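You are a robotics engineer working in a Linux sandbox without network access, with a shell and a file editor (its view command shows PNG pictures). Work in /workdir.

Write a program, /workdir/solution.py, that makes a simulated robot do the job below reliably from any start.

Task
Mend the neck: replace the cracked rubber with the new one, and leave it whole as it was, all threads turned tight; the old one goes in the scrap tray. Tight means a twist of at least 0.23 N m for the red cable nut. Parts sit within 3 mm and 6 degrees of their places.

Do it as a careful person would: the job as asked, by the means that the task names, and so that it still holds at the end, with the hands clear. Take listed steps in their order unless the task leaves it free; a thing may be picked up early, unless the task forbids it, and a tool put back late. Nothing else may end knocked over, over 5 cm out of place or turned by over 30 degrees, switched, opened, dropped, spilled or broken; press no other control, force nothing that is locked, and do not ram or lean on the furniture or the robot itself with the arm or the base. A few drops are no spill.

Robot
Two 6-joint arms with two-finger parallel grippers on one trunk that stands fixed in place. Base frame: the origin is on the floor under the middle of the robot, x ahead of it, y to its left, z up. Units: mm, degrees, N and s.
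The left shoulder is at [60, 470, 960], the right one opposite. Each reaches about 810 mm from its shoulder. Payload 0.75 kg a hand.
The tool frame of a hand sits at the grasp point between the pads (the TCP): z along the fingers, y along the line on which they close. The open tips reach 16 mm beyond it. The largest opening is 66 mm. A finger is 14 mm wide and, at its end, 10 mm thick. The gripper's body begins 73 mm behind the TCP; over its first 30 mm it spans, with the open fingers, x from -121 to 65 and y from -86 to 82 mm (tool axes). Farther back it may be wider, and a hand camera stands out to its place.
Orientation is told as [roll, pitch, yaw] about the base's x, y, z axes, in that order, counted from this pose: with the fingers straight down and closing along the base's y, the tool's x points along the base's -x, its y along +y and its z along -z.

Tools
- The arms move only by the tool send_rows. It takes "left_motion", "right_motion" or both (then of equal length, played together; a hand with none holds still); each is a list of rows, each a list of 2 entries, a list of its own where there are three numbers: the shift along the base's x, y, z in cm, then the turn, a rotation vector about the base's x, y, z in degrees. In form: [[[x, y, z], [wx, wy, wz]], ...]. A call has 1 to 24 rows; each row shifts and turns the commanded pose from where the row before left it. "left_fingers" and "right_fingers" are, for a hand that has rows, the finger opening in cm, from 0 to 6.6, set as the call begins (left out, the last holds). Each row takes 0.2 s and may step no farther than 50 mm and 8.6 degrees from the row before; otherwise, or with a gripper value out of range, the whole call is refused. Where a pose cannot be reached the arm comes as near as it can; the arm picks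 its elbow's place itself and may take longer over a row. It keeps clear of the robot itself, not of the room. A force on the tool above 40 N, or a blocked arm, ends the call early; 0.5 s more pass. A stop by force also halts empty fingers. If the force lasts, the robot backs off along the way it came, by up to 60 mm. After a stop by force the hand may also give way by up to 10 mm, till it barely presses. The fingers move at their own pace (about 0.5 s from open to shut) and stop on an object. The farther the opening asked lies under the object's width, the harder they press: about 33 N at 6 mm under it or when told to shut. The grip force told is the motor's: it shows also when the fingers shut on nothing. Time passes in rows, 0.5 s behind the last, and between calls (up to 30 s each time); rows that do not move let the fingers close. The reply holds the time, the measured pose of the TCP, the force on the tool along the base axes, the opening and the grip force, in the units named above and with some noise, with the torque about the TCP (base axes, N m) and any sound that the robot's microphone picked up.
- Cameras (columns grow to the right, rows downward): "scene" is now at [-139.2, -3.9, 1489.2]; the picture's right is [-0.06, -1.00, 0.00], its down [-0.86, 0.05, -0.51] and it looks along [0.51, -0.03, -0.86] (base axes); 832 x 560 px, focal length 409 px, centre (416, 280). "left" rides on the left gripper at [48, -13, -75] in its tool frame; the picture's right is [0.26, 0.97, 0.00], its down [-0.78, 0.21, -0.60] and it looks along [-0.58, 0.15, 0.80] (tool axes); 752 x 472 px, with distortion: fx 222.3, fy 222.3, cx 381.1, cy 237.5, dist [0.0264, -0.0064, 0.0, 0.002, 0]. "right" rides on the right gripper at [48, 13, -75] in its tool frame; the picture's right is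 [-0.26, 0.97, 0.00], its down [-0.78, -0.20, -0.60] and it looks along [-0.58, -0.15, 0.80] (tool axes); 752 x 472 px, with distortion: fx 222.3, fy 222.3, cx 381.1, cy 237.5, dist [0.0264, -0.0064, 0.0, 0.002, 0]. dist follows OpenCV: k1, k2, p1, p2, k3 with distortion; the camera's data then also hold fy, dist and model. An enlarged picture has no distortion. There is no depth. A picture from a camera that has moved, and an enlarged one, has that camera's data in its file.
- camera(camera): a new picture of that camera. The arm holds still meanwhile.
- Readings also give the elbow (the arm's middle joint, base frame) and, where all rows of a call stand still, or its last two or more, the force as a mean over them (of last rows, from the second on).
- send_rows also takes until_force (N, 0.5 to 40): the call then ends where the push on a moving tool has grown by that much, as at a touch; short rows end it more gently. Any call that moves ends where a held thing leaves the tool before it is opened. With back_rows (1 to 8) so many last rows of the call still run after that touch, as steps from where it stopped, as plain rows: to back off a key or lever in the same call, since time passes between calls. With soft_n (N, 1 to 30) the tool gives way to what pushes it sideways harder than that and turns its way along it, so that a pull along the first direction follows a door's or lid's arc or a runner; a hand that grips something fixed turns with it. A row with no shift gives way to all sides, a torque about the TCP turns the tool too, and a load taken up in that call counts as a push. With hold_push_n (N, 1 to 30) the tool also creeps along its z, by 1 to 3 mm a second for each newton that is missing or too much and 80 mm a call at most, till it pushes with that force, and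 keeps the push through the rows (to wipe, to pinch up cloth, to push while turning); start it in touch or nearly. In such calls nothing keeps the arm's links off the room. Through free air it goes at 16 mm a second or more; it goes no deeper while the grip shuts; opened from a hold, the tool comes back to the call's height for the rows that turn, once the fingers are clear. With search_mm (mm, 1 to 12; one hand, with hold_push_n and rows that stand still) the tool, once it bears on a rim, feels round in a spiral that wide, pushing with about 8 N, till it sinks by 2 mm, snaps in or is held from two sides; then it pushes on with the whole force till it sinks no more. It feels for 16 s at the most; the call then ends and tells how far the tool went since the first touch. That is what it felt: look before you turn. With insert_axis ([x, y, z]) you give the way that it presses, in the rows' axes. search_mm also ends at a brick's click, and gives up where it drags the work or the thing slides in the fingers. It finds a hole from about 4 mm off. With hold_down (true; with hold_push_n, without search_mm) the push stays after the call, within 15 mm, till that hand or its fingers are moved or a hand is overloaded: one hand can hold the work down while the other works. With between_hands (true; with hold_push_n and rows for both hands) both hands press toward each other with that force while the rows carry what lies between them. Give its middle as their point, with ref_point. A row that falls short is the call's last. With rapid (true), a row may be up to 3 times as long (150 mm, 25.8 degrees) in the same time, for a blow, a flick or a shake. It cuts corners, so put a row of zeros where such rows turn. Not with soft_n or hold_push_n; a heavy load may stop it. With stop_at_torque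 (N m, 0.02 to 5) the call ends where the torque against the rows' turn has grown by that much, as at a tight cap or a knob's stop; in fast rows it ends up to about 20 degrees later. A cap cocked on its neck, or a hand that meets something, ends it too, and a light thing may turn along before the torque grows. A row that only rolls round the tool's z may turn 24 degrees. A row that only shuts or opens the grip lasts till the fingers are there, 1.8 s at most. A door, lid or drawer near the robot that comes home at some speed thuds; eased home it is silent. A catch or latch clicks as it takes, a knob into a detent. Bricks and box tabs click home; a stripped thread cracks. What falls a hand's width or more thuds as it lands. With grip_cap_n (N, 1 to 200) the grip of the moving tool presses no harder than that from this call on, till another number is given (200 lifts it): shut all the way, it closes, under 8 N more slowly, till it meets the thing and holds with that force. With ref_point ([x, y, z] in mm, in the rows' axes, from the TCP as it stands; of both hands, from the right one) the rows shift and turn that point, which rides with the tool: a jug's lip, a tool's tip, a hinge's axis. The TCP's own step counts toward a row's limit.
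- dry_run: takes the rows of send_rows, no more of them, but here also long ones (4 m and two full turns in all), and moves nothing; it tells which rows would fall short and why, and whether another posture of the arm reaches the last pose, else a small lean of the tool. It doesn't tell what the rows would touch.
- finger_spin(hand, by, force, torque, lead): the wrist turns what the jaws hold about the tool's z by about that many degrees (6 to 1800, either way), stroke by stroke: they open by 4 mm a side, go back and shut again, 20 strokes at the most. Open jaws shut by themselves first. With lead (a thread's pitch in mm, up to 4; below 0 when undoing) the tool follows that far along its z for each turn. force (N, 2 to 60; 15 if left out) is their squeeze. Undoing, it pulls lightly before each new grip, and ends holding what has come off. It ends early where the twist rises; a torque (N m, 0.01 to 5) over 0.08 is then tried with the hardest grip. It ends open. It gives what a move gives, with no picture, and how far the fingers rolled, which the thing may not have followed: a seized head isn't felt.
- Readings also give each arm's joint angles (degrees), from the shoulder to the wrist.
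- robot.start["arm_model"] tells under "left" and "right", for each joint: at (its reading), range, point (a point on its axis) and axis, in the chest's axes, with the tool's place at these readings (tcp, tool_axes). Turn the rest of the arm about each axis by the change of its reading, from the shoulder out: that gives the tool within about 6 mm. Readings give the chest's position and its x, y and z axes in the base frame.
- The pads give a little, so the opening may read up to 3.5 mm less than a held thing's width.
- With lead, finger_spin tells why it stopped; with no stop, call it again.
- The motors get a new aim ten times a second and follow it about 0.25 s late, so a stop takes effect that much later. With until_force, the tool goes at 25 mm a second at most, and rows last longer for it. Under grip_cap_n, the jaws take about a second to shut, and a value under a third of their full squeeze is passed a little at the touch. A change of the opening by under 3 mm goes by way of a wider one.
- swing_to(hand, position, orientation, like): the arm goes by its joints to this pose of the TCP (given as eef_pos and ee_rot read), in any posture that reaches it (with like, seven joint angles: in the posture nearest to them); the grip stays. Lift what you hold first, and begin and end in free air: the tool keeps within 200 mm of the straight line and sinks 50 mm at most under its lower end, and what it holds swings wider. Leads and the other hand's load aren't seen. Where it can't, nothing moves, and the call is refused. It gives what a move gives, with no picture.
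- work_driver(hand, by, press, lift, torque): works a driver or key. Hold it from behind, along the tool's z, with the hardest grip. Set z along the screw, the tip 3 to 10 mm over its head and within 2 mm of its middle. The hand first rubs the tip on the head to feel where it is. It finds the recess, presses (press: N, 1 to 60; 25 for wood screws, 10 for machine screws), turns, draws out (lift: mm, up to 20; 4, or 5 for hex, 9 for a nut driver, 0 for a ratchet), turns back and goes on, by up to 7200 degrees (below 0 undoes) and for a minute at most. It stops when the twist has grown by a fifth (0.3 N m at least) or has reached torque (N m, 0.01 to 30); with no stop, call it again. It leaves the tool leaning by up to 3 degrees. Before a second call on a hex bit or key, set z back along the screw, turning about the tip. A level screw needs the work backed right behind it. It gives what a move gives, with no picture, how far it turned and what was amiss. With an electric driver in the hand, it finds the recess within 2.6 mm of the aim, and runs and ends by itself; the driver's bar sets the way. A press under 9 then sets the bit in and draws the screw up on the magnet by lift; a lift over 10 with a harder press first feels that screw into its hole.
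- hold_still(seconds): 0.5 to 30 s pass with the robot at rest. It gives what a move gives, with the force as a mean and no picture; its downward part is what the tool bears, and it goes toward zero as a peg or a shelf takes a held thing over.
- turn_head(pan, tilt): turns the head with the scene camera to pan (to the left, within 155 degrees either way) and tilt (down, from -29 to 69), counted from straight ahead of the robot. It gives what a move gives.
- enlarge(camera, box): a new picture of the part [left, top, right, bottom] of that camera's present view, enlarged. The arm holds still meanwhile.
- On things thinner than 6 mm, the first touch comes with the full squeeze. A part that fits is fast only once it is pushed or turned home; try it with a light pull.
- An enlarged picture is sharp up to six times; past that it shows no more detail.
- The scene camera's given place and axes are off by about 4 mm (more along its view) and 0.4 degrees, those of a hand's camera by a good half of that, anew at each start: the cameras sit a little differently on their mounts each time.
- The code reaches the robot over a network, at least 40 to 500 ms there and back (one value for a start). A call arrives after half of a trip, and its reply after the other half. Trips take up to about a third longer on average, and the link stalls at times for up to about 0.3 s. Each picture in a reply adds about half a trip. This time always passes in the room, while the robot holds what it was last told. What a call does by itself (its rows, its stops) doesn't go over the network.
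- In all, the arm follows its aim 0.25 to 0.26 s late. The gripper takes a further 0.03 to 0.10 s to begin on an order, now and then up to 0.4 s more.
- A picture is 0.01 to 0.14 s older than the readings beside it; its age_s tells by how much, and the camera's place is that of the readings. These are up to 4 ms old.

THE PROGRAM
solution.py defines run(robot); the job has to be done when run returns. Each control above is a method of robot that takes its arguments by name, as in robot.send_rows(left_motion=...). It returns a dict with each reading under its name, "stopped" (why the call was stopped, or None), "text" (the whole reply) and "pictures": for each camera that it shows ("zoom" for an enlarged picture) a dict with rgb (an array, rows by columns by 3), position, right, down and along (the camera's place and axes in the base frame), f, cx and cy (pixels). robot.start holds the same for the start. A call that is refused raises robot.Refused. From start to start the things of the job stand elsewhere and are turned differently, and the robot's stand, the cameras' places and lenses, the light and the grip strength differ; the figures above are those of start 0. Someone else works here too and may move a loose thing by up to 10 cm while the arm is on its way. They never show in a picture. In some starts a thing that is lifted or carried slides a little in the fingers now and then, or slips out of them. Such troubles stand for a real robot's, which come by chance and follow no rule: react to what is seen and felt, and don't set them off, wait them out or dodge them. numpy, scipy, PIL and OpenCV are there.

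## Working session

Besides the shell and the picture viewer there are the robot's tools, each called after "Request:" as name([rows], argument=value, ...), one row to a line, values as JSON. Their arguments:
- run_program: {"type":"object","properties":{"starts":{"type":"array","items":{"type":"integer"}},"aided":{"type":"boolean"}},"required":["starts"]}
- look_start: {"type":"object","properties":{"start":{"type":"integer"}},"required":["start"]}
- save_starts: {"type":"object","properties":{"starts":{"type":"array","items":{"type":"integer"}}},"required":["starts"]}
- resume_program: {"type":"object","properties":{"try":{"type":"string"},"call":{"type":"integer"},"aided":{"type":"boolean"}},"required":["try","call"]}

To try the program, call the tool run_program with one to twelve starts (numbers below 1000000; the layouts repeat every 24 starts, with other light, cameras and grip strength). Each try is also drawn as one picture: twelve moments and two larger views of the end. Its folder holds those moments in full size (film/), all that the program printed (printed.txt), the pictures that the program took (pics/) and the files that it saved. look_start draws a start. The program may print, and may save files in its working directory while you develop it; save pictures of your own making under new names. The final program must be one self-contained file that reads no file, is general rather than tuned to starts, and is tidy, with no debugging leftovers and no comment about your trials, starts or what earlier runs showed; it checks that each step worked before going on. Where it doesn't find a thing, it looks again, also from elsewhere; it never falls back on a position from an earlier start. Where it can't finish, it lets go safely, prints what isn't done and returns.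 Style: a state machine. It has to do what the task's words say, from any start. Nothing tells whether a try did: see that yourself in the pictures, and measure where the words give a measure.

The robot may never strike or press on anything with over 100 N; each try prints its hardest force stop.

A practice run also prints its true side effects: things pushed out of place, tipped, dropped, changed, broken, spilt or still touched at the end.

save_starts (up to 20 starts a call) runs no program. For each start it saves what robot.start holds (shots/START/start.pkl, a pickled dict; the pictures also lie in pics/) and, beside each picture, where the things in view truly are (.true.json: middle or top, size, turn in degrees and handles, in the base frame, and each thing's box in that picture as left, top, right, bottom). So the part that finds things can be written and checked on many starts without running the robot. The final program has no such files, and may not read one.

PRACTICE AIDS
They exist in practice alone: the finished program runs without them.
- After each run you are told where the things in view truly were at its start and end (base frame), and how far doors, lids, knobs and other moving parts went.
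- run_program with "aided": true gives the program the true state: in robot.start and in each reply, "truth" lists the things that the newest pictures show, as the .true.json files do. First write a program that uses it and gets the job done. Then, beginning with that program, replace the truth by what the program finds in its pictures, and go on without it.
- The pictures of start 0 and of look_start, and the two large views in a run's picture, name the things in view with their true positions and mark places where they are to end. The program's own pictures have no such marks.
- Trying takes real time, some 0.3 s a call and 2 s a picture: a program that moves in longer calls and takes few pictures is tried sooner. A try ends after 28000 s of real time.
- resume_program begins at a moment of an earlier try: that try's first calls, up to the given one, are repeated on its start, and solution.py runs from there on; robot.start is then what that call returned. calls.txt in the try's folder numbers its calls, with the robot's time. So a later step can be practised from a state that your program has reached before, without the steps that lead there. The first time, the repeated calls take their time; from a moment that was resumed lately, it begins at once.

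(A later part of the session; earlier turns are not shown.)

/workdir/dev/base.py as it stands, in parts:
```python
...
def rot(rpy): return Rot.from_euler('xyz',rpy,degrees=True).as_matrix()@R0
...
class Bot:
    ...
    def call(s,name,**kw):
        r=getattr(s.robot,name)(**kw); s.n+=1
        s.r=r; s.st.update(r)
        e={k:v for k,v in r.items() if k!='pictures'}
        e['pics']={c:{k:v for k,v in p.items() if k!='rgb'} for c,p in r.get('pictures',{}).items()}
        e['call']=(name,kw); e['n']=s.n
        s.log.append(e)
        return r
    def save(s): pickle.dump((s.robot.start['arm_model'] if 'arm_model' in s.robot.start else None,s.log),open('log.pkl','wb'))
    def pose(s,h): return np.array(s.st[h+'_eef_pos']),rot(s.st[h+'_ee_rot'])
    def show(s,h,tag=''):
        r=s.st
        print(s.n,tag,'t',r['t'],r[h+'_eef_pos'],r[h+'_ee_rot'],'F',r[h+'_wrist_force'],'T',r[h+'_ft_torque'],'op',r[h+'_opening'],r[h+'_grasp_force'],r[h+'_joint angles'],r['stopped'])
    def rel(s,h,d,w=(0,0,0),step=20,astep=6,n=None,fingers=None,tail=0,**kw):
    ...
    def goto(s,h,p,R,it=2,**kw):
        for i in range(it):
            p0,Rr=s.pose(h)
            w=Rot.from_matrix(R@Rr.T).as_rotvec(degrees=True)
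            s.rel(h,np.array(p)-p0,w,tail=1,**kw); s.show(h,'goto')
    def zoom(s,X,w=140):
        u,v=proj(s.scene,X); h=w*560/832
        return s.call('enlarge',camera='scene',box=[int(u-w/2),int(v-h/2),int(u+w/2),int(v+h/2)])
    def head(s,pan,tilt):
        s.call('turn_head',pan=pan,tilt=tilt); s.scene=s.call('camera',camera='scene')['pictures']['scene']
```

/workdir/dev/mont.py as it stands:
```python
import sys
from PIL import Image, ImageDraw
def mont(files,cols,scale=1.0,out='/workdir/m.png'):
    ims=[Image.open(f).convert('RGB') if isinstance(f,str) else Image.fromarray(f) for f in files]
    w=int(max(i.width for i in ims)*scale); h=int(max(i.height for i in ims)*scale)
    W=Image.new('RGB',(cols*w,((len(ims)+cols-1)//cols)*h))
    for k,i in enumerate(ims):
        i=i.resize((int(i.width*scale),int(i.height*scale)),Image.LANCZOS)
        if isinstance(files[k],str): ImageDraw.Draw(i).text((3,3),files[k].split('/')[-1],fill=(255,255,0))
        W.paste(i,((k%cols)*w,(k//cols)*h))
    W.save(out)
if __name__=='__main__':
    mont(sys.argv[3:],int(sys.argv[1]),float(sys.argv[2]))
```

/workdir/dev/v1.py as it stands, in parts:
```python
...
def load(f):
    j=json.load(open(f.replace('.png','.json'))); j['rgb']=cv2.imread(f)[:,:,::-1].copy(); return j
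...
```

View /workdir/m.png

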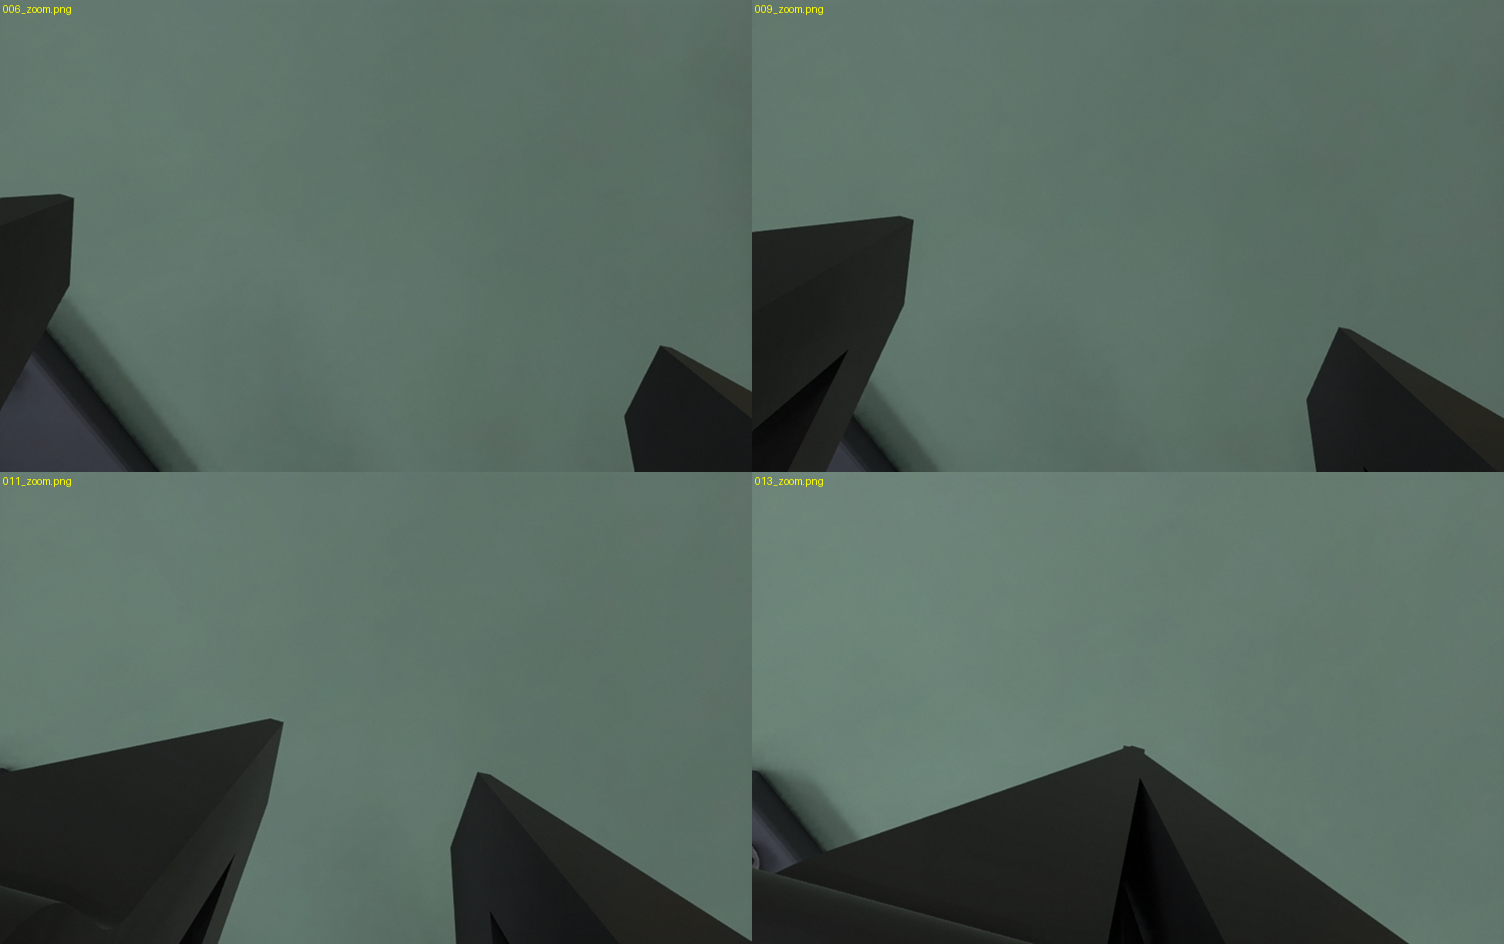

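```bash
cd /workdir; cat > dev/e3.py <<'EOF'
def tr(b,name):
    for t in b.r.get('truth',[]):
        if t['name']==name: print('   TRUTH',t['name'],t['centre'],t['yaw'],t['tilt'])
def run(robot):
    b=Bot(robot)
    b.rel('right',[-40,-200,20])
    b.head(10,48)
    h='left'
    R=Rot.from_euler('z',-43,degrees=True).as_matrix()@rot([0,0,0])
    b.goto(h,[435,122,950],R,it=1,fingers=45)
    b.goto(h,[435,122,898],R,it=3)
    b.rel(h,[0,0,0],n=4,fingers=0); b.show(h)
    b.call('enlarge',camera=h,box=[190,20,566,256])
    b.zoom([435,123,890]); tr(b,'red cable nut')
    for i in range(8):
        r=b.call('finger_spin',hand=h,by=-360,force=25,lead=-1.25); b.show(h)
        print([l for l in r['text'].split('\n') if not l.startswith(('left','right','chest','head','t:'))])
        b.zoom([435,123,890]); tr(b,'red cable nut')
        if r[h+'_grasp_force']>3: break
    b.save()
EOF
cat dev/base.py dev/e3.py > solution.py
```

```text
(no output)
```

Request:
run_program(starts=[0], aided=true)

```text
start 0: the program ran to its end; ended at 385 s after 26 calls; force stops 0; side effects: none; picture: runs/006_start0/film.png
truly, at the start (base frame, mm): rubber middle [435.0, 123.0, 780.0], turned -90.0 degrees; neck disc middle [435.0, 123.0, 792.0], turned -90.0 degrees; rubber middle [435.0, 123.0, 805.0], turned -90.0 degrees; neck disc middle [435.0, 123.0, 817.0], turned -90.0 degrees; rubber middle [555.0, 186.0, 748.0], turned 151.0 degrees; neck disc middle [435.0, 123.0, 842.0], turned -90.0 degrees; rubber middle [435.0, 123.0, 855.0], turned -90.0 degrees; blue head plate middle [435.0, 123.0, 869.0], turned -90.0 degrees; cable bushing middle [435.0, 123.0, 882.0], turned -90.0 degrees; red cable nut middle [435.0, 123.0, 897.0], turned -90.0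 degrees; cracked rubber middle [435.0, 123.0, 830.0], turned -90.0 degrees; neck scrap top [475.0, -22.0, 744.0], turned -90.0 degrees; load cell middle [469.0, 423.0, 758.0], turned -90.0 degrees; brown mailer right inner wall middle [329.0, 440.0, 741.0], turned to -0.0 degrees (shut 90.0, open 0.0); brown mailer right wall top middle [329.0, 467.0, 741.0], turned to -0.0 degrees (shut 90.0, open 0.0); scrap tray middle [475.0, -22.0, 752.0], turned -90.0 degrees
truly, at the end (base frame, mm): rubber middle [435.0, 123.0, 780.0], turned -89.0 degrees; neck disc middle [435.0, 123.0, 792.0], turned -89.0 degrees; rubber middle [435.0, 123.0, 805.0], turned -88.0 degrees; neck disc middle [435.0, 123.0, 817.0], turned -88.0 degrees; rubber middle [555.0, 186.0, 748.0], turned 151.0 degrees; neck disc middle [435.0, 123.0, 842.0], turned -87.0 degrees; rubber middle [435.0, 123.0, 855.0], turned -86.0 degrees; blue head plate middle [435.0, 123.0, 869.0], turned 8.0 degrees; cable bushing middle [435.0, 123.0, 882.0], turned 9.0 degrees; red cable nut middle [435.0, 123.0, 904.0], turned 162.0 degrees; cracked rubber middle [435.0, 123.0, 830.0], turned -87.0 degrees; neck scrap top [475.0, -22.0, 744.0], turned -90.0 degrees; scrap tray middle [475.0, -22.0, 752.0], turned -90.0 degrees; leaflet middle [755.0, 135.0, 873.0], turned -85.0 degrees; load cell middle [469.0, 423.0, 758.0], turned -90.0 degrees; brown mailer right inner wall middle [329.0, 440.0, 741.0], turned to -0.0 degrees (shut 90.0, open 0.0)
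truly, parts that move: brown mailer right inner wall turns from 90 (shut) to 0 (open) degrees: -0 at the start, -0 to -0 on the way, -0 at the end; brown mailer right wall top turns from 90 (shut) to 0 (open) degrees: -0 at the start, -0 to -0 on the way, -0 at the end; brown mailer right outer wall turns from 90 (shut) to 0 (open) degrees: -0 at the start, -0 to -0 on the way, -0 at the end
76.2, -0.5] None
6 goto t 10.7 [435.4, 121.8, 898.5] [0.0, -0.2, -43.3] F [1.2, 0.0, 1.5] T [0.03, 0.04, -0.03] op 44.9 0.1 [42.9, 35.0, 0.0, 69.2, 0.0, 75.7, -0.5] None
7 goto t 11.9 [435.3, 121.9, 897.5] [0.0, -0.1, -43.2] F [0.0, -0.3, 1.7] T [0.05, 0.13, -0.03] op 44.9 0.0 [42.9, 35.0, 0.0, 69.3, -0.1, 75.6, -0.4] None
8  t 13.8 [435.5, 122.0, 897.3] [0.1, -0.1, -43.2] F [1.1, 0.8, 7.9] T [-0.05, 0.16, 0.04] op 28.7 33.0 [42.9, 35.0, 0.0, 69.4, -0.1, 75.5, -0.4] None
   TRUTH red cable nut [435.0, 123.0, 897.0] -90.0 0
11  t 79.2 [434.6, 121.9, 902.6] [0.6, -0.1, 80.9] F [-0.5, 0.5, -0.7] T [-0.03, -0.08, 0.01] op 44.6 0.0 [42.8, 35.1, 0.0, 68.1, 0.3, 77.3, 123.6] None
['fingers rolled: -360.0', 'strokes: 7']
   TRUTH red cable nut [435.0, 123.0, 898.0] -93.0 0
13  t 113.3 [434.7, 121.1, 902.3] [0.5, 0.0, 79.4] F [-0.3, -0.3, -0.4] T [-0.02, -0.06, 0.0] op 44.6 0.0 [42.8, 35.2, 0.0, 68.1, 0.3, 77.2, 122.1] None
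['fingers rolled: -360.0', 'strokes: 3']
   TRUTH red cable nut [435.0, 123.0, 899.0] -92.0 0
15  t 159.4 [435.5, 125.7, 907.3] [1.1, -0.4, 85.8] F [-1.0, 0.5, 0.2] T [0.02, 0.04, 0.05] op 66.0 0.0 [42.4, 34.9, 0.0, 67.6, 0.4, 78.6, 128.1] None
['fingers rolled: -360.0', 'strokes: 3']
   TRUTH red cable nut [435.0, 123.0, 901.0] -92.0 0
17  t 238.4 [434.5, 124.6, 894.9] [2.0, -1.1, 82.9] F [-2.9, 2.9, 0.0] T [-0.04, -0.13, 0.0] op 65.7 0.0 [42.6, 36.4, 0.0, 67.4, 0.3, 78.5, 125.4] None
['fingers rolled: -360.0', 'strokes: 4']
   TRUTH red cable nut [435.0, 123.0, 902.0] 165.0 0
19  t 273.2 [433.9, 123.2, 899.2] [3.0, -1.4, 80.9] F [-3.9, 3.7, -1.1] T [-0.07, -0.1, 0.01] op 45.1 0.1 [42.6, 37.2, 0.0, 65.2, 0.5, 80.9, 123.5] None
['fingers rolled: -360.0', 'strokes: 3']
   TRUTH red cable nut [435.0, 123.0, 903.0] 164.0 0
21  t 315.0 [433.7, 123.1, 898.8] [3.8, -1.7, 79.2] F [-3.2, 2.5, -0.6] T [-0.03, -0.07, 0.0] op 65.9 0.0 [42.6, 37.8, 0.0, 64.2, 0.6, 82.1, 121.7] None
['fingers rolled: -360.0', 'strokes: 3']
   TRUTH red cable nut [435.0, 123.0, 904.0] 162.0 0
23  t 351.2 [435.3, 120.0, 906.5] [3.6, -1.3, 78.1] F [0.0, -0.1, 0.9] T [0.03, -0.03, 0.01] op 45.7 0.0 [42.7, 37.9, 0.0, 62.6, 0.8, 83.3, 120.8] None
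['fingers rolled: -360.0', 'strokes: 3']
   TRUTH red cable nut [435.0, 123.0, 904.0] 160.0 0
25  t 384.5 [436.5, 121.6, 912.6] [3.5, -1.4, 77.6] F [2.1, -0.6, 1.2] T [0.04, 0.06, -0.02] op 44.5 0.0 [42.5, 37.6, 0.0, 61.9, 0.6, 84.2, 120.0] None
['fingers rolled: -360.0', 'strokes: 3']
   TRUTH red cable nut [435.0, 123.0, 904.0] 162.0 0
```

```bash
cd /workdir; python3 dev/mont.py 3 0.7 $(ls runs/006_start0/pics/*_zoom.png | sed -n '1,3p;6p;8p;10p')
```

```text
(no output)
```

View /workdir/m.png

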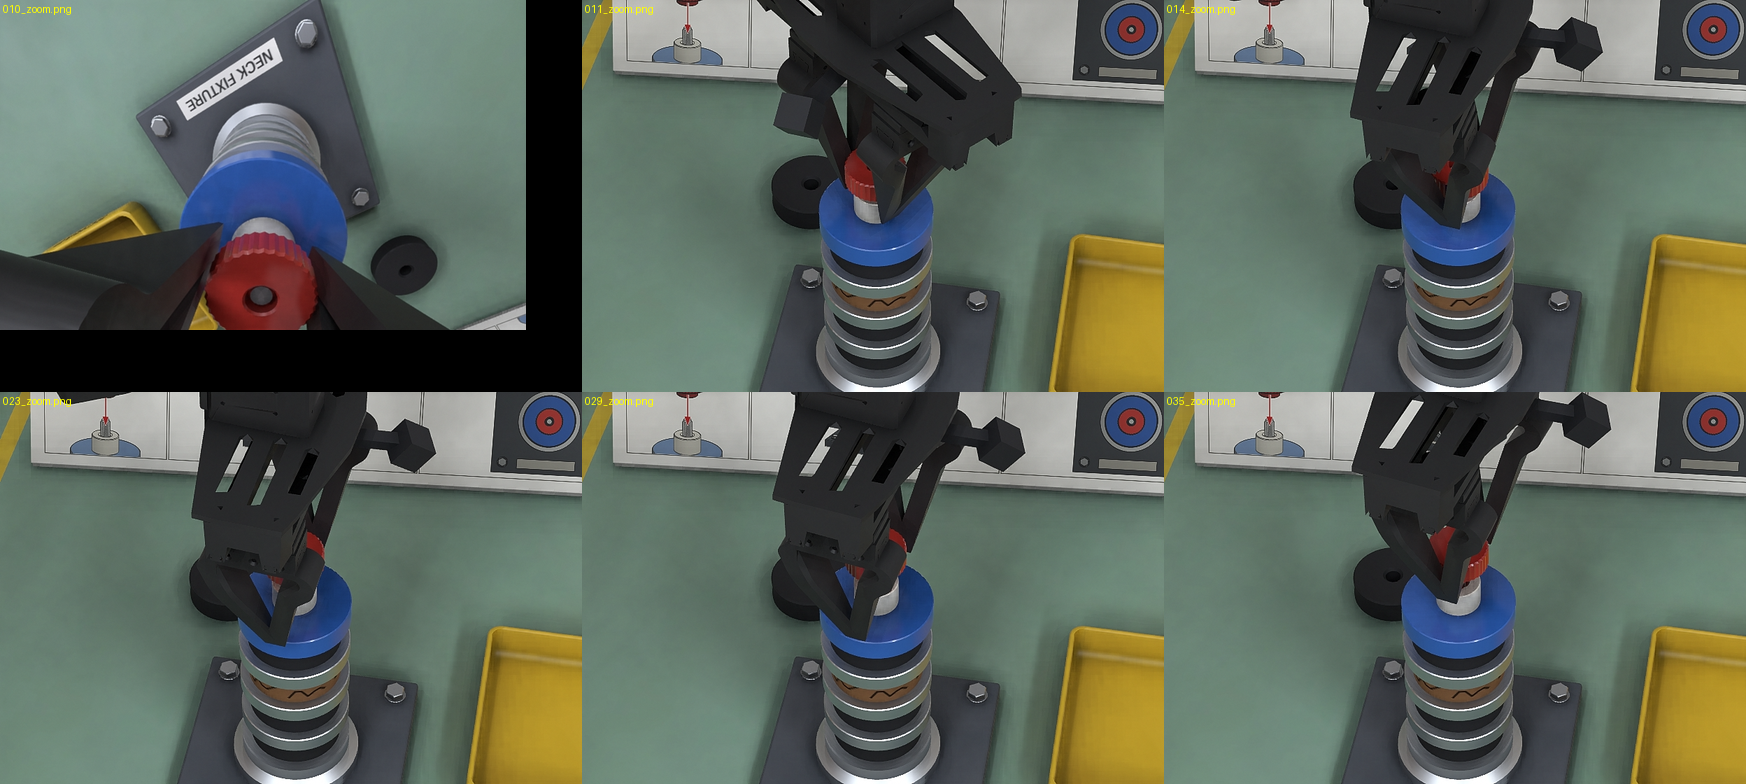

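```bash
cd /workdir; cat > dev/kin.py <<'EOF'
import numpy as np
from scipy.spatial.transform import Rotation as Rot
R0=np.diag([-1.,1.,-1.])
def rot(rpy): return Rot.from_euler('xyz',rpy,degrees=True).as_matrix()@R0
def turn(w): return Rot.from_rotvec(w).as_matrix()
def rotvec(R): return Rot.from_matrix(R).as_rotvec()
class Kin:
    def __init__(s,m,chest):
        k=[0,1,3,4,5,6]
        s.at=np.radians(np.array(m['at'])[k]); s.P=np.array(m['point'])[k]+chest; s.A=np.array(m['axis'])[k]; s.A/=np.linalg.norm(s.A,axis=1)[:,None]
        s.tcp=np.array(m['tcp'])+chest; s.R=Rot.from_matrix(np.array(m['tool_axes']).T).as_matrix()
    def fk(s,q):
        R=np.eye(3); t=np.zeros(3); P=[];A=[]
        for i in range(6):
            P.append(R@s.P[i]+t); A.append(R@s.A[i])
            Ri=turn(s.A[i]*(q[i]-s.at[i])); t=t+R@(s.P[i]-Ri@s.P[i]); R=R@Ri
        p=R@s.tcp+t; A=np.array(A)
        return p,R@s.R,np.vstack([np.cross(A,p-np.array(P)).T,A.T])
    def ik(s,p,R,q):
        q=q.copy()
        for i in range(20):
            pp,RR,J=s.fk(q); e=np.r_[p-pp,rotvec(R@RR.T)]
            dq=np.linalg.solve(J,e); q+=dq*min(1,0.3/max(abs(dq).max(),1e-9))
            if abs(dq).max()<1e-6: break
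        return q
EOF
cat > dev/a3.py <<'EOF'
import sys; sys.path.insert(0,'dev')
from kin import *; import pickle
np.set_printoptions(precision=2,suppress=True,linewidth=150)
st=pickle.load(open('shots/0/start.pkl','rb'))
am,log=pickle.load(open(sys.argv[1]+'/log.pkl','rb')); h='left'
K=Kin(am[h],np.array([0,0,960.]))
p=np.array(st[h+'_eef_pos']); R=rot(st[h+'_ee_rot']); q=K.at.copy(); c=q.copy()
for e in log:
    n,kw=e['call']
    if n!='send_rows' or h+'_motion' not in kw: continue
    for r in kw[h+'_motion']:
        p=p+10*np.array(r[0]); R=turn(np.radians(r[1]))@R; c=K.ik(p,R,c)
    q1=K.ik(np.array(e[h+'_eef_pos']),rot(e[h+'_ee_rot']),c)
    j=np.array(e[h+'_joint angles'])[[0,1,3,4,5,6]]
    _,_,J=K.fk(q1); J=J.copy(); J[:3]/=1000; tau=J.T@np.r_[e[h+'_wrist_force'],e[h+'_ft_torque']]
    if e['n']<int(sys.argv[2]): print(e['n'],'dq',np.degrees(q1-q),'lag',np.degrees(c-q1),'tau',tau)
    q=q1
print(np.degrees(q1)-j)
EOF
python3 dev/a3.py runs/004_start0 60
```

```text
4 dq [  2.93  29.85 -32.73   0.74   2.32 -39.51] lag [ 0.46  0.84 -1.81 -0.5   0.77 -0.07] tau [-0.47  0.88  1.9  -0.24  1.25  0.03]
5 dq [ 0.48  1.06 -2.24 -0.4   0.98 -0.04] lag [ 0.45  0.5  -1.17 -0.7   0.36 -0.01] tau [-0.55  0.62  1.62 -0.19  1.18  0.03]
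6 dq [-0.01  0.02 -0.04 -0.    0.01 -0.01] lag [ 0.45  0.1  -0.4  -0.9  -0.1   0.09] tau [ 0.03 -0.42 -0.04  0.02  0.25  0.03]
9 dq [ 0.01  0.07  8.22 -0.1  -8.2  -0.01] lag [ 0.44 -0.38 -0.2  -1.01 -0.01  0.31] tau [-0.04 -0.53 -0.97  0.01 -0.54 -0.01]
10 dq [-0.03 -0.12  0.15 -0.1  -0.03 -0.03] lag [ 0.47 -0.69 -0.26 -1.01  0.15  0.43] tau [ 0.16  0.52  0.13  0.09 -0.18 -0.  ]
11 dq [ 0.02  0.04 -0.04 -0.3  -0.01  0.04] lag [ 0.47 -1.03 -0.29 -0.71  0.33  0.5 ] tau [-0.2  -0.21 -1.38 -0.05 -1.1   0.03]
14 dq [ 0.13 -0.    4.31 -0.   -4.61  0.15] lag [ 0.34 -0.7  -0.   -0.42 -0.18  0.5 ] tau [-0.1  -0.3  -1.32 -0.1  -0.94 -0.02]
15 dq [-0.   -0.07  0.28  0.3  -0.61  0.05] lag [ 0.21 -0.18 -0.21 -0.42 -0.    0.38] tau [ 0.19 -0.14 -0.98  0.04 -0.73 -0.01]
16 dq [-0.    0.03  0.8   0.1  -0.73 -0.12] lag [ 0.09  0.32 -1.22 -0.52  0.91  0.37] tau [ 0.05  0.09  0.05 -0.04  0.03 -0.01]
19 dq [-0.1   0.54 -1.46 -0.51  1.73 43.18] lag [ 0.01  0.57 -1.27  0.07  0.65  0.1 ] tau [-0.27 -0.04  0.29 -0.11  0.32 -0.01]
20 dq [ 0.01  0.02  0.22  0.31 -0.93  0.06] lag [-0.03  0.51 -1.03  0.21  0.76 -0.15] tau [ 0.03 -0.67 -0.61 -0.02 -0.14 -0.01]
21 dq [-0.01  0.02  0.11  0.2   0.38 -0.04] lag [-0.05  0.44 -0.91  0.14  0.49 -0.36] tau [-0.02  0.3   0.63 -0.04  0.35 -0.02]
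24 dq [ 0.    0.03  0.15 -0.78  0.04 44.43] lag [-0.06  0.25 -0.78  0.84 -0.02  0.01] tau [-0.01 -0.27  1.19  0.01  1.1  -0.01]
25 dq [-0.01  0.01 -0.08  0.52 -0.1   0.7 ] lag [-0.06  0.13 -0.7   1.05 -0.28 -0.33] tau [0.14 0.53 1.42 0.02 0.95 0.01]
26 dq [ 0.03  0.09 -0.13  0.32 -0.45 -0.12] lag [-0.1  -0.07 -0.5   0.95 -0.07 -0.55] tau [-0.2  -0.57 -0.39 -0.09 -0.02  0.03]
29 dq [  -0.38    1.26   -2.47    0.57    3.44 -135.53] lag [ 0.7  -0.09 -0.35 -0.97 -0.46  0.4 ] tau [ 0.02  0.39  1.58 -0.05  1.14 -0.  ]
30 dq [ 0.23 -0.07  1.87 -0.74 -2.89 -0.09] lag [ 0.84 -1.47  0.46 -1.03 -0.79  0.9 ] tau [ 0.58 -0.27 -1.47  0.27 -1.08  0.02]
31 dq [ 0.07 -0.85  0.47  0.02 -0.04  0.17] lag [ 0.91 -1.95  0.68 -1.11 -1.02  1.18] tau [-0.04 -0.39 -1.87  0.03 -1.4   0.01]
34 dq [ -0.26  -0.49   0.51   1.64   0.11 -45.03] lag [ 0.47 -2.05  0.6  -0.82 -1.6   0.41] tau [ 0.23  1.32  0.65  0.02 -0.13 -0.01]
35 dq [-0.01 -0.04 -0.27 -1.4  -0.06  0.02] lag [ 0.8  -2.05  0.69 -1.13 -1.99  0.66] tau [ 0.3   0.88  0.37  0.14 -0.07 -0.03]
36 dq [ 0.4  -0.   -0.09 -0.4  -0.12 -0.03] lag [ 0.73 -2.05  0.86 -1.04 -2.25  0.97] tau [ 0.08  0.87  0.89  0.06  0.4  -0.  ]
39 dq [  1.09 -11.71  19.23  -3.62 -25.14  95.64] lag [ 0.69 -1.   -0.72 -0.95  0.63  1.15] tau [ 0.23  0.52 -0.93  0.08 -0.89  0.02]
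40 dq [-0.94 -1.7   3.53  3.72 -4.04 -2.99] lag [ 0.44 -1.2  -0.6  -0.88  0.44  0.92] tau [-0.01  0.43 -1.1  -0.03 -0.85 -0.01]
41 dq [-0.15 -0.38  0.26 -0.02 -0.28 -0.23] lag [ 0.33 -0.95 -0.8  -0.7   0.59  0.71] tau [-0.16  0.04 -1.26 -0.05 -0.83 -0.  ]
44 dq [ -0.26  -7.36  18.18   1.51 -30.51  -1.64] lag [ 0.49 -1.15 -0.18 -2.83  0.06  3.07] tau [-0.12  0.32 -1.07 -0.02 -0.54 -0.01]
45 dq [ 0.05 -0.22  0.58 -1.84 -0.37  1.92] lag [ 0.55 -1.02 -0.28 -1.98 -0.05  2.24] tau [-0.13  0.05 -1.36 -0.01 -0.65 -0.01]
46 dq [-0.01 -0.01  0.07  1.81 -0.15 -1.85] lag [ 0.62 -0.87 -0.45 -2.87 -0.04  3.21] tau [ 0.09  0.63 -0.36 -0.04 -0.23 -0.04]
49 dq [ -0.03  34.67 -67.95  -1.36  86.97   1.5 ] lag [ 0.62  1.02 -2.44 -0.64  1.36  0.25] tau [0.11 0.58 1.47 0.09 1.25 0.01]
50 dq [ 0.25  1.67 -1.54 -0.28  1.27  0.05] lag [ 0.57  0.82 -1.9  -0.46  0.91  0.15] tau [-0.03  0.57  1.67 -0.    1.54 -0.04]
51 dq [ 0.01  0.05 -0.08  0.    0.03  0.02] lag [ 0.5   0.52 -1.16 -0.29  0.37  0.05] tau [0.24 0.22 0.65 0.12 0.64 0.01]
[-0.04 -0.08  0.11 -0.03 -0.09  0.05]
```

```bash
cd /workdir; sed -i "s/R=rot(st\[h+'_ee_rot'\]); q=K.at/R=R0.copy(); q=K.at/" dev/a3.py; python3 dev/a3.py runs/004_start0 60 | cut -d't' -f1
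```

```text
4 dq [  2.93  29.85 -32.73   0.74   2.32 -39.51] lag [ 0.18  0.27 -0.83  0.21 -0.23 -0.1 ] 
5 dq [ 0.48  1.06 -2.24 -0.4   0.98 -0.04] lag [ 0.18 -0.09 -0.16  0.   -0.65 -0.03] 
6 dq [-0.01  0.02 -0.04 -0.    0.01 -0.01] lag [ 0.18 -0.48  0.6  -0.2  -1.11  0.06] 
9 dq [ 0.01  0.07  8.22 -0.1  -8.2  -0.01] lag [ 0.17 -0.89  0.66 -0.3  -0.97  0.18] 
10 dq [-0.03 -0.12  0.15 -0.1  -0.03 -0.03] lag [ 0.19 -1.19  0.6  -0.3  -0.81  0.31] 
11 dq [ 0.02  0.04 -0.04 -0.3  -0.01  0.04] lag [ 0.19 -1.54  0.58 -0.   -0.63  0.38] 
14 dq [ 0.13 -0.    4.31 -0.   -4.61  0.15] lag [ 0.06 -1.18  0.81  0.3  -1.13  0.32] 
15 dq [-0.   -0.07  0.28  0.3  -0.61  0.05] lag [-0.06 -0.65  0.61  0.3  -0.95  0.19] 
16 dq [-0.    0.03  0.8   0.1  -0.73 -0.12] lag [-0.19 -0.16 -0.4   0.2  -0.03  0.18] 
19 dq [-0.1   0.54 -1.46 -0.51  1.73 43.18] lag [-0.03 -0.17 -0.    0.18 -0.8   0.25] 
20 dq [ 0.01  0.02  0.22  0.31 -0.93  0.06] lag [-0.07 -0.22  0.23  0.31 -0.7  -0.01] 
21 dq [-0.01  0.02  0.11  0.2   0.38 -0.04] lag [-0.09 -0.29  0.35  0.25 -0.96 -0.22] 
24 dq [ 0.    0.03  0.15 -0.78  0.04 44.43] lag [ 0.16 -0.33  0.22  0.26 -1.17  0.53] 
25 dq [-0.01  0.01 -0.08  0.52 -0.1   0.7 ] lag [ 0.16 -0.45  0.29  0.47 -1.42  0.19] 
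26 dq [ 0.03  0.09 -0.13  0.32 -0.45 -0.12] lag [ 0.12 -0.65  0.49  0.37 -1.22 -0.03] 
29 dq [  -0.38    1.26   -2.47    0.57    3.44 -135.53] lag [ 0.34  0.   -0.5  -0.05 -0.28  0.15] 
30 dq [ 0.23 -0.07  1.87 -0.74 -2.89 -0.09] lag [ 0.48 -1.39  0.31 -0.1  -0.62  0.59] 
31 dq [ 0.07 -0.85  0.47  0.02 -0.04  0.17] lag [ 0.55 -1.87  0.55 -0.17 -0.87  0.86] 
34 dq [ -0.26  -0.49   0.51   1.64   0.11 -45.03] lag [ 0.25 -1.48 -0.38 -0.24 -0.47  0.3 ] 
35 dq [-0.01 -0.04 -0.27 -1.4  -0.06  0.02] lag [ 0.57 -1.48 -0.31 -0.53 -0.85  0.52] 
36 dq [ 0.4  -0.   -0.09 -0.4  -0.12 -0.03] lag [ 0.5  -1.49 -0.13 -0.44 -1.11  0.83] 
39 dq [  1.09 -11.71  19.23  -3.62 -25.14  95.64] lag [ 0.39 -1.36 -0.04 -0.06 -0.35  0.59] 
40 dq [-0.94 -1.7   3.53  3.72 -4.04 -2.99] lag [ 0.12 -1.52  0.04  0.14 -0.49  0.2 ] 
41 dq [-0.15 -0.38  0.26 -0.02 -0.28 -0.23] lag [ 0.01 -1.27 -0.16  0.33 -0.33 -0.02] 
44 dq [ -0.26  -7.36  18.18   1.51 -30.51  -1.64] lag [ 0.12 -1.29  0.32 -0.15 -0.9   0.49] 
45 dq [ 0.05 -0.22  0.58 -1.84 -0.37  1.92] lag [ 0.18 -1.16  0.21  0.71 -1.02 -0.35] 
46 dq [-0.01 -0.01  0.07  1.81 -0.15 -1.85] lag [ 0.25 -1.01  0.04 -0.11 -1.01  0.55] 
49 dq [ -0.03  34.67 -67.95  -1.36  86.97   1.5 ] lag [ 0.37  0.18 -0.98  0.04  0.13  0.43] 
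50 dq [ 0.25  1.67 -1.54 -0.28  1.27  0.05] lag [ 0.32 -0.04 -0.39  0.21 -0.34  0.33] 
51 dq [ 0.01  0.05 -0.08  0.    0.03  0.02] lag [ 0.25 -0.32  0.32  0.38 -0.87  0.23] 
[-0.04 -0.08  0.11 -0.03 -0.09  0.05]
```

```bash
cd /workdir; cat > dev/arm0.py <<'EOF'
class Arm:
    def __init__(s,b,h):
        s.b,s.h=b,h; st=b.robot.start
        s.K=Kin(st['arm_model'][h],np.array(st['chest position']))
        s.q=s.K.at.copy(); s.sense(); s.cp,s.cR=s.p.copy(),s.R.copy(); s.c=s.q.copy()
        s.x=np.radians(np.array([[0,-.6,0,0,-.5,0],[.18,.7,.55,.2,.4,.22]]).T)
        s.P=np.array([np.diag(np.radians([.5,.15])**2)]*6)
        s.shoulder=s.K.P[1]
    def sense(s):
        s.p,s.R=s.b.pose(s.h); j=np.radians(np.array(s.b.st[s.h+'_joint angles'])[[0,1,3,4,5,6]])
        s.q=s.K.ik(s.p,s.R,j)
    def pose_for(s,X,lean,yaw=0):
        d=np.array(X[:2])-s.shoulder[:2]; az=np.arctan2(d[1],d[0])
        return turn([0,0,az+np.radians(yaw)])@rot([0,-lean,0])
    def play(s,cs,**kw):
        while cs:
            rows=[]
            for c in cs[:24]:
                p,R,_=s.K.fk(c); rows.append([list((p-s.cp)/10),list(np.degrees(rotvec(R@s.cR.T)))]); s.cp,s.cR,s.c=p,R,c
            cs=cs[24:]
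            r=s.b.call('send_rows',**{s.h+'_motion':rows},**kw); s.sense()
            if r['stopped']: print('STOP',r['stopped']); return False
        return True
    def move(s,p,R,step=30,astep=7,tail=1,learn=True,fingers=None):
        q0=s.q.copy(); w=rotvec(R@s.R.T); d=np.array(p)-s.p
        n=int(max(1,np.ceil(np.linalg.norm(d)/step),np.ceil(np.degrees(np.linalg.norm(w))/astep)))
        q=s.q.copy(); cs=[]; at=q.copy(); sg=np.zeros(6); eps=np.radians([.02,.03,.04,.06,.06,.1])
        for k in range(1,n+1):
            q=s.K.ik(s.p+d*k/n,turn(w*k/n)@s.R,q)
            go=abs(q-at)>eps; sg=np.where(go,np.sign(q-at),0*sg); at=np.where(go,q,at)
            cs.append(q+s.x[:,0]+sg*s.x[:,1])
        kw={} if fingers is None else {s.h+'_fingers':fingers/10}
        ok=s.play(cs+[cs[-1]]*tail,**kw)
        if learn:
            lag=s.c-s.q; trav=np.degrees(abs(s.q-q0))
            for i in range(6):
                s.P[i][0,0]+=np.radians(0.03)**2*(1+trav[:5].max()+0.1*trav[5])
                if sg[i]!=0 and trav[i]>0.1:
                    H=np.array([1,sg[i]]); Kk=s.P[i]@H/(H@s.P[i]@H+np.radians(.08)**2)
                    s.x[i]+=Kk*(lag[i]-H@s.x[i]); s.P[i]-=np.outer(Kk,H@s.P[i])
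                else:
                    s.x[i,0]=np.clip(s.x[i,0],lag[i]-s.x[i,1],lag[i]+s.x[i,1])
        print(s.b.n,'t',s.b.st['t'],'d',d.round(1),'err',(s.p-p).round(1),np.degrees(rotvec(s.R@R.T)).round(1),'sg',sg,'lag',np.degrees(s.c-s.q).round(2),'dq',np.degrees(s.q-q).round(2))
        return ok
EOF
cat > dev/e4.py <<'EOF'
def run(robot):
    np.set_printoptions(precision=2,suppress=True,linewidth=200)
    b=Bot(robot)
    N=np.array([t for t in robot.start['truth'] if t['name']=='neck disc' or t['name']=='blue head plate'][0]['centre']); N[2]=0
    h='left' if N[1]>0 else 'right'; o='right' if h=='left' else 'left'; sg=1 if h=='left' else -1
    A=Arm(b,h); B=Arm(b,o)
    B.move([250,-sg*400,1080],B.pose_for([250,-sg*400],0))
    b.head(np.degrees(np.arctan2(N[1],N[0]+130)),48)
    b.zoom(N+[0,0,830])
    box=[190,0,566,236]
    F=N+[-125,sg*60,0]
    A.move(F+[0,0,1000],A.pose_for(F,0)); A.move(F+[0,0,860],A.pose_for(F,0))
    b.call('enlarge',camera=h,box=[286,120,474,238])
    A.move(F+[0,0,860],A.pose_for(F,0),fingers=30,tail=2)
    b.call('enlarge',camera=h,box=[286,120,474,238])
    A.move(F+[0,0,1000],A.pose_for(F,12),fingers=66)
    for z,lean,yaw in [(980,12,0),(935,12,0),(885,12,0),(912,0,0),(912,0,120),(912,0,0),(912,0,-120),(935,12,0)]:
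        for i in range(2):
            A.move(N+[0,0,z],A.pose_for(N,lean,yaw),step=30 if z>900 else 10)
        b.call('enlarge',camera=h,box=box)
    print(np.degrees(A.x.T))
    rs=np.random.RandomState(0)
    for k in range(6):
        A.move(N+[0,0,945]+rs.randn(3)*3,A.pose_for(N,12))
    print(np.degrees(A.x.T))
    b.save()
EOF
cat dev/base.py dev/kin.py dev/arm0.py dev/e4.py > solution.py
```

```text
(no output)
```

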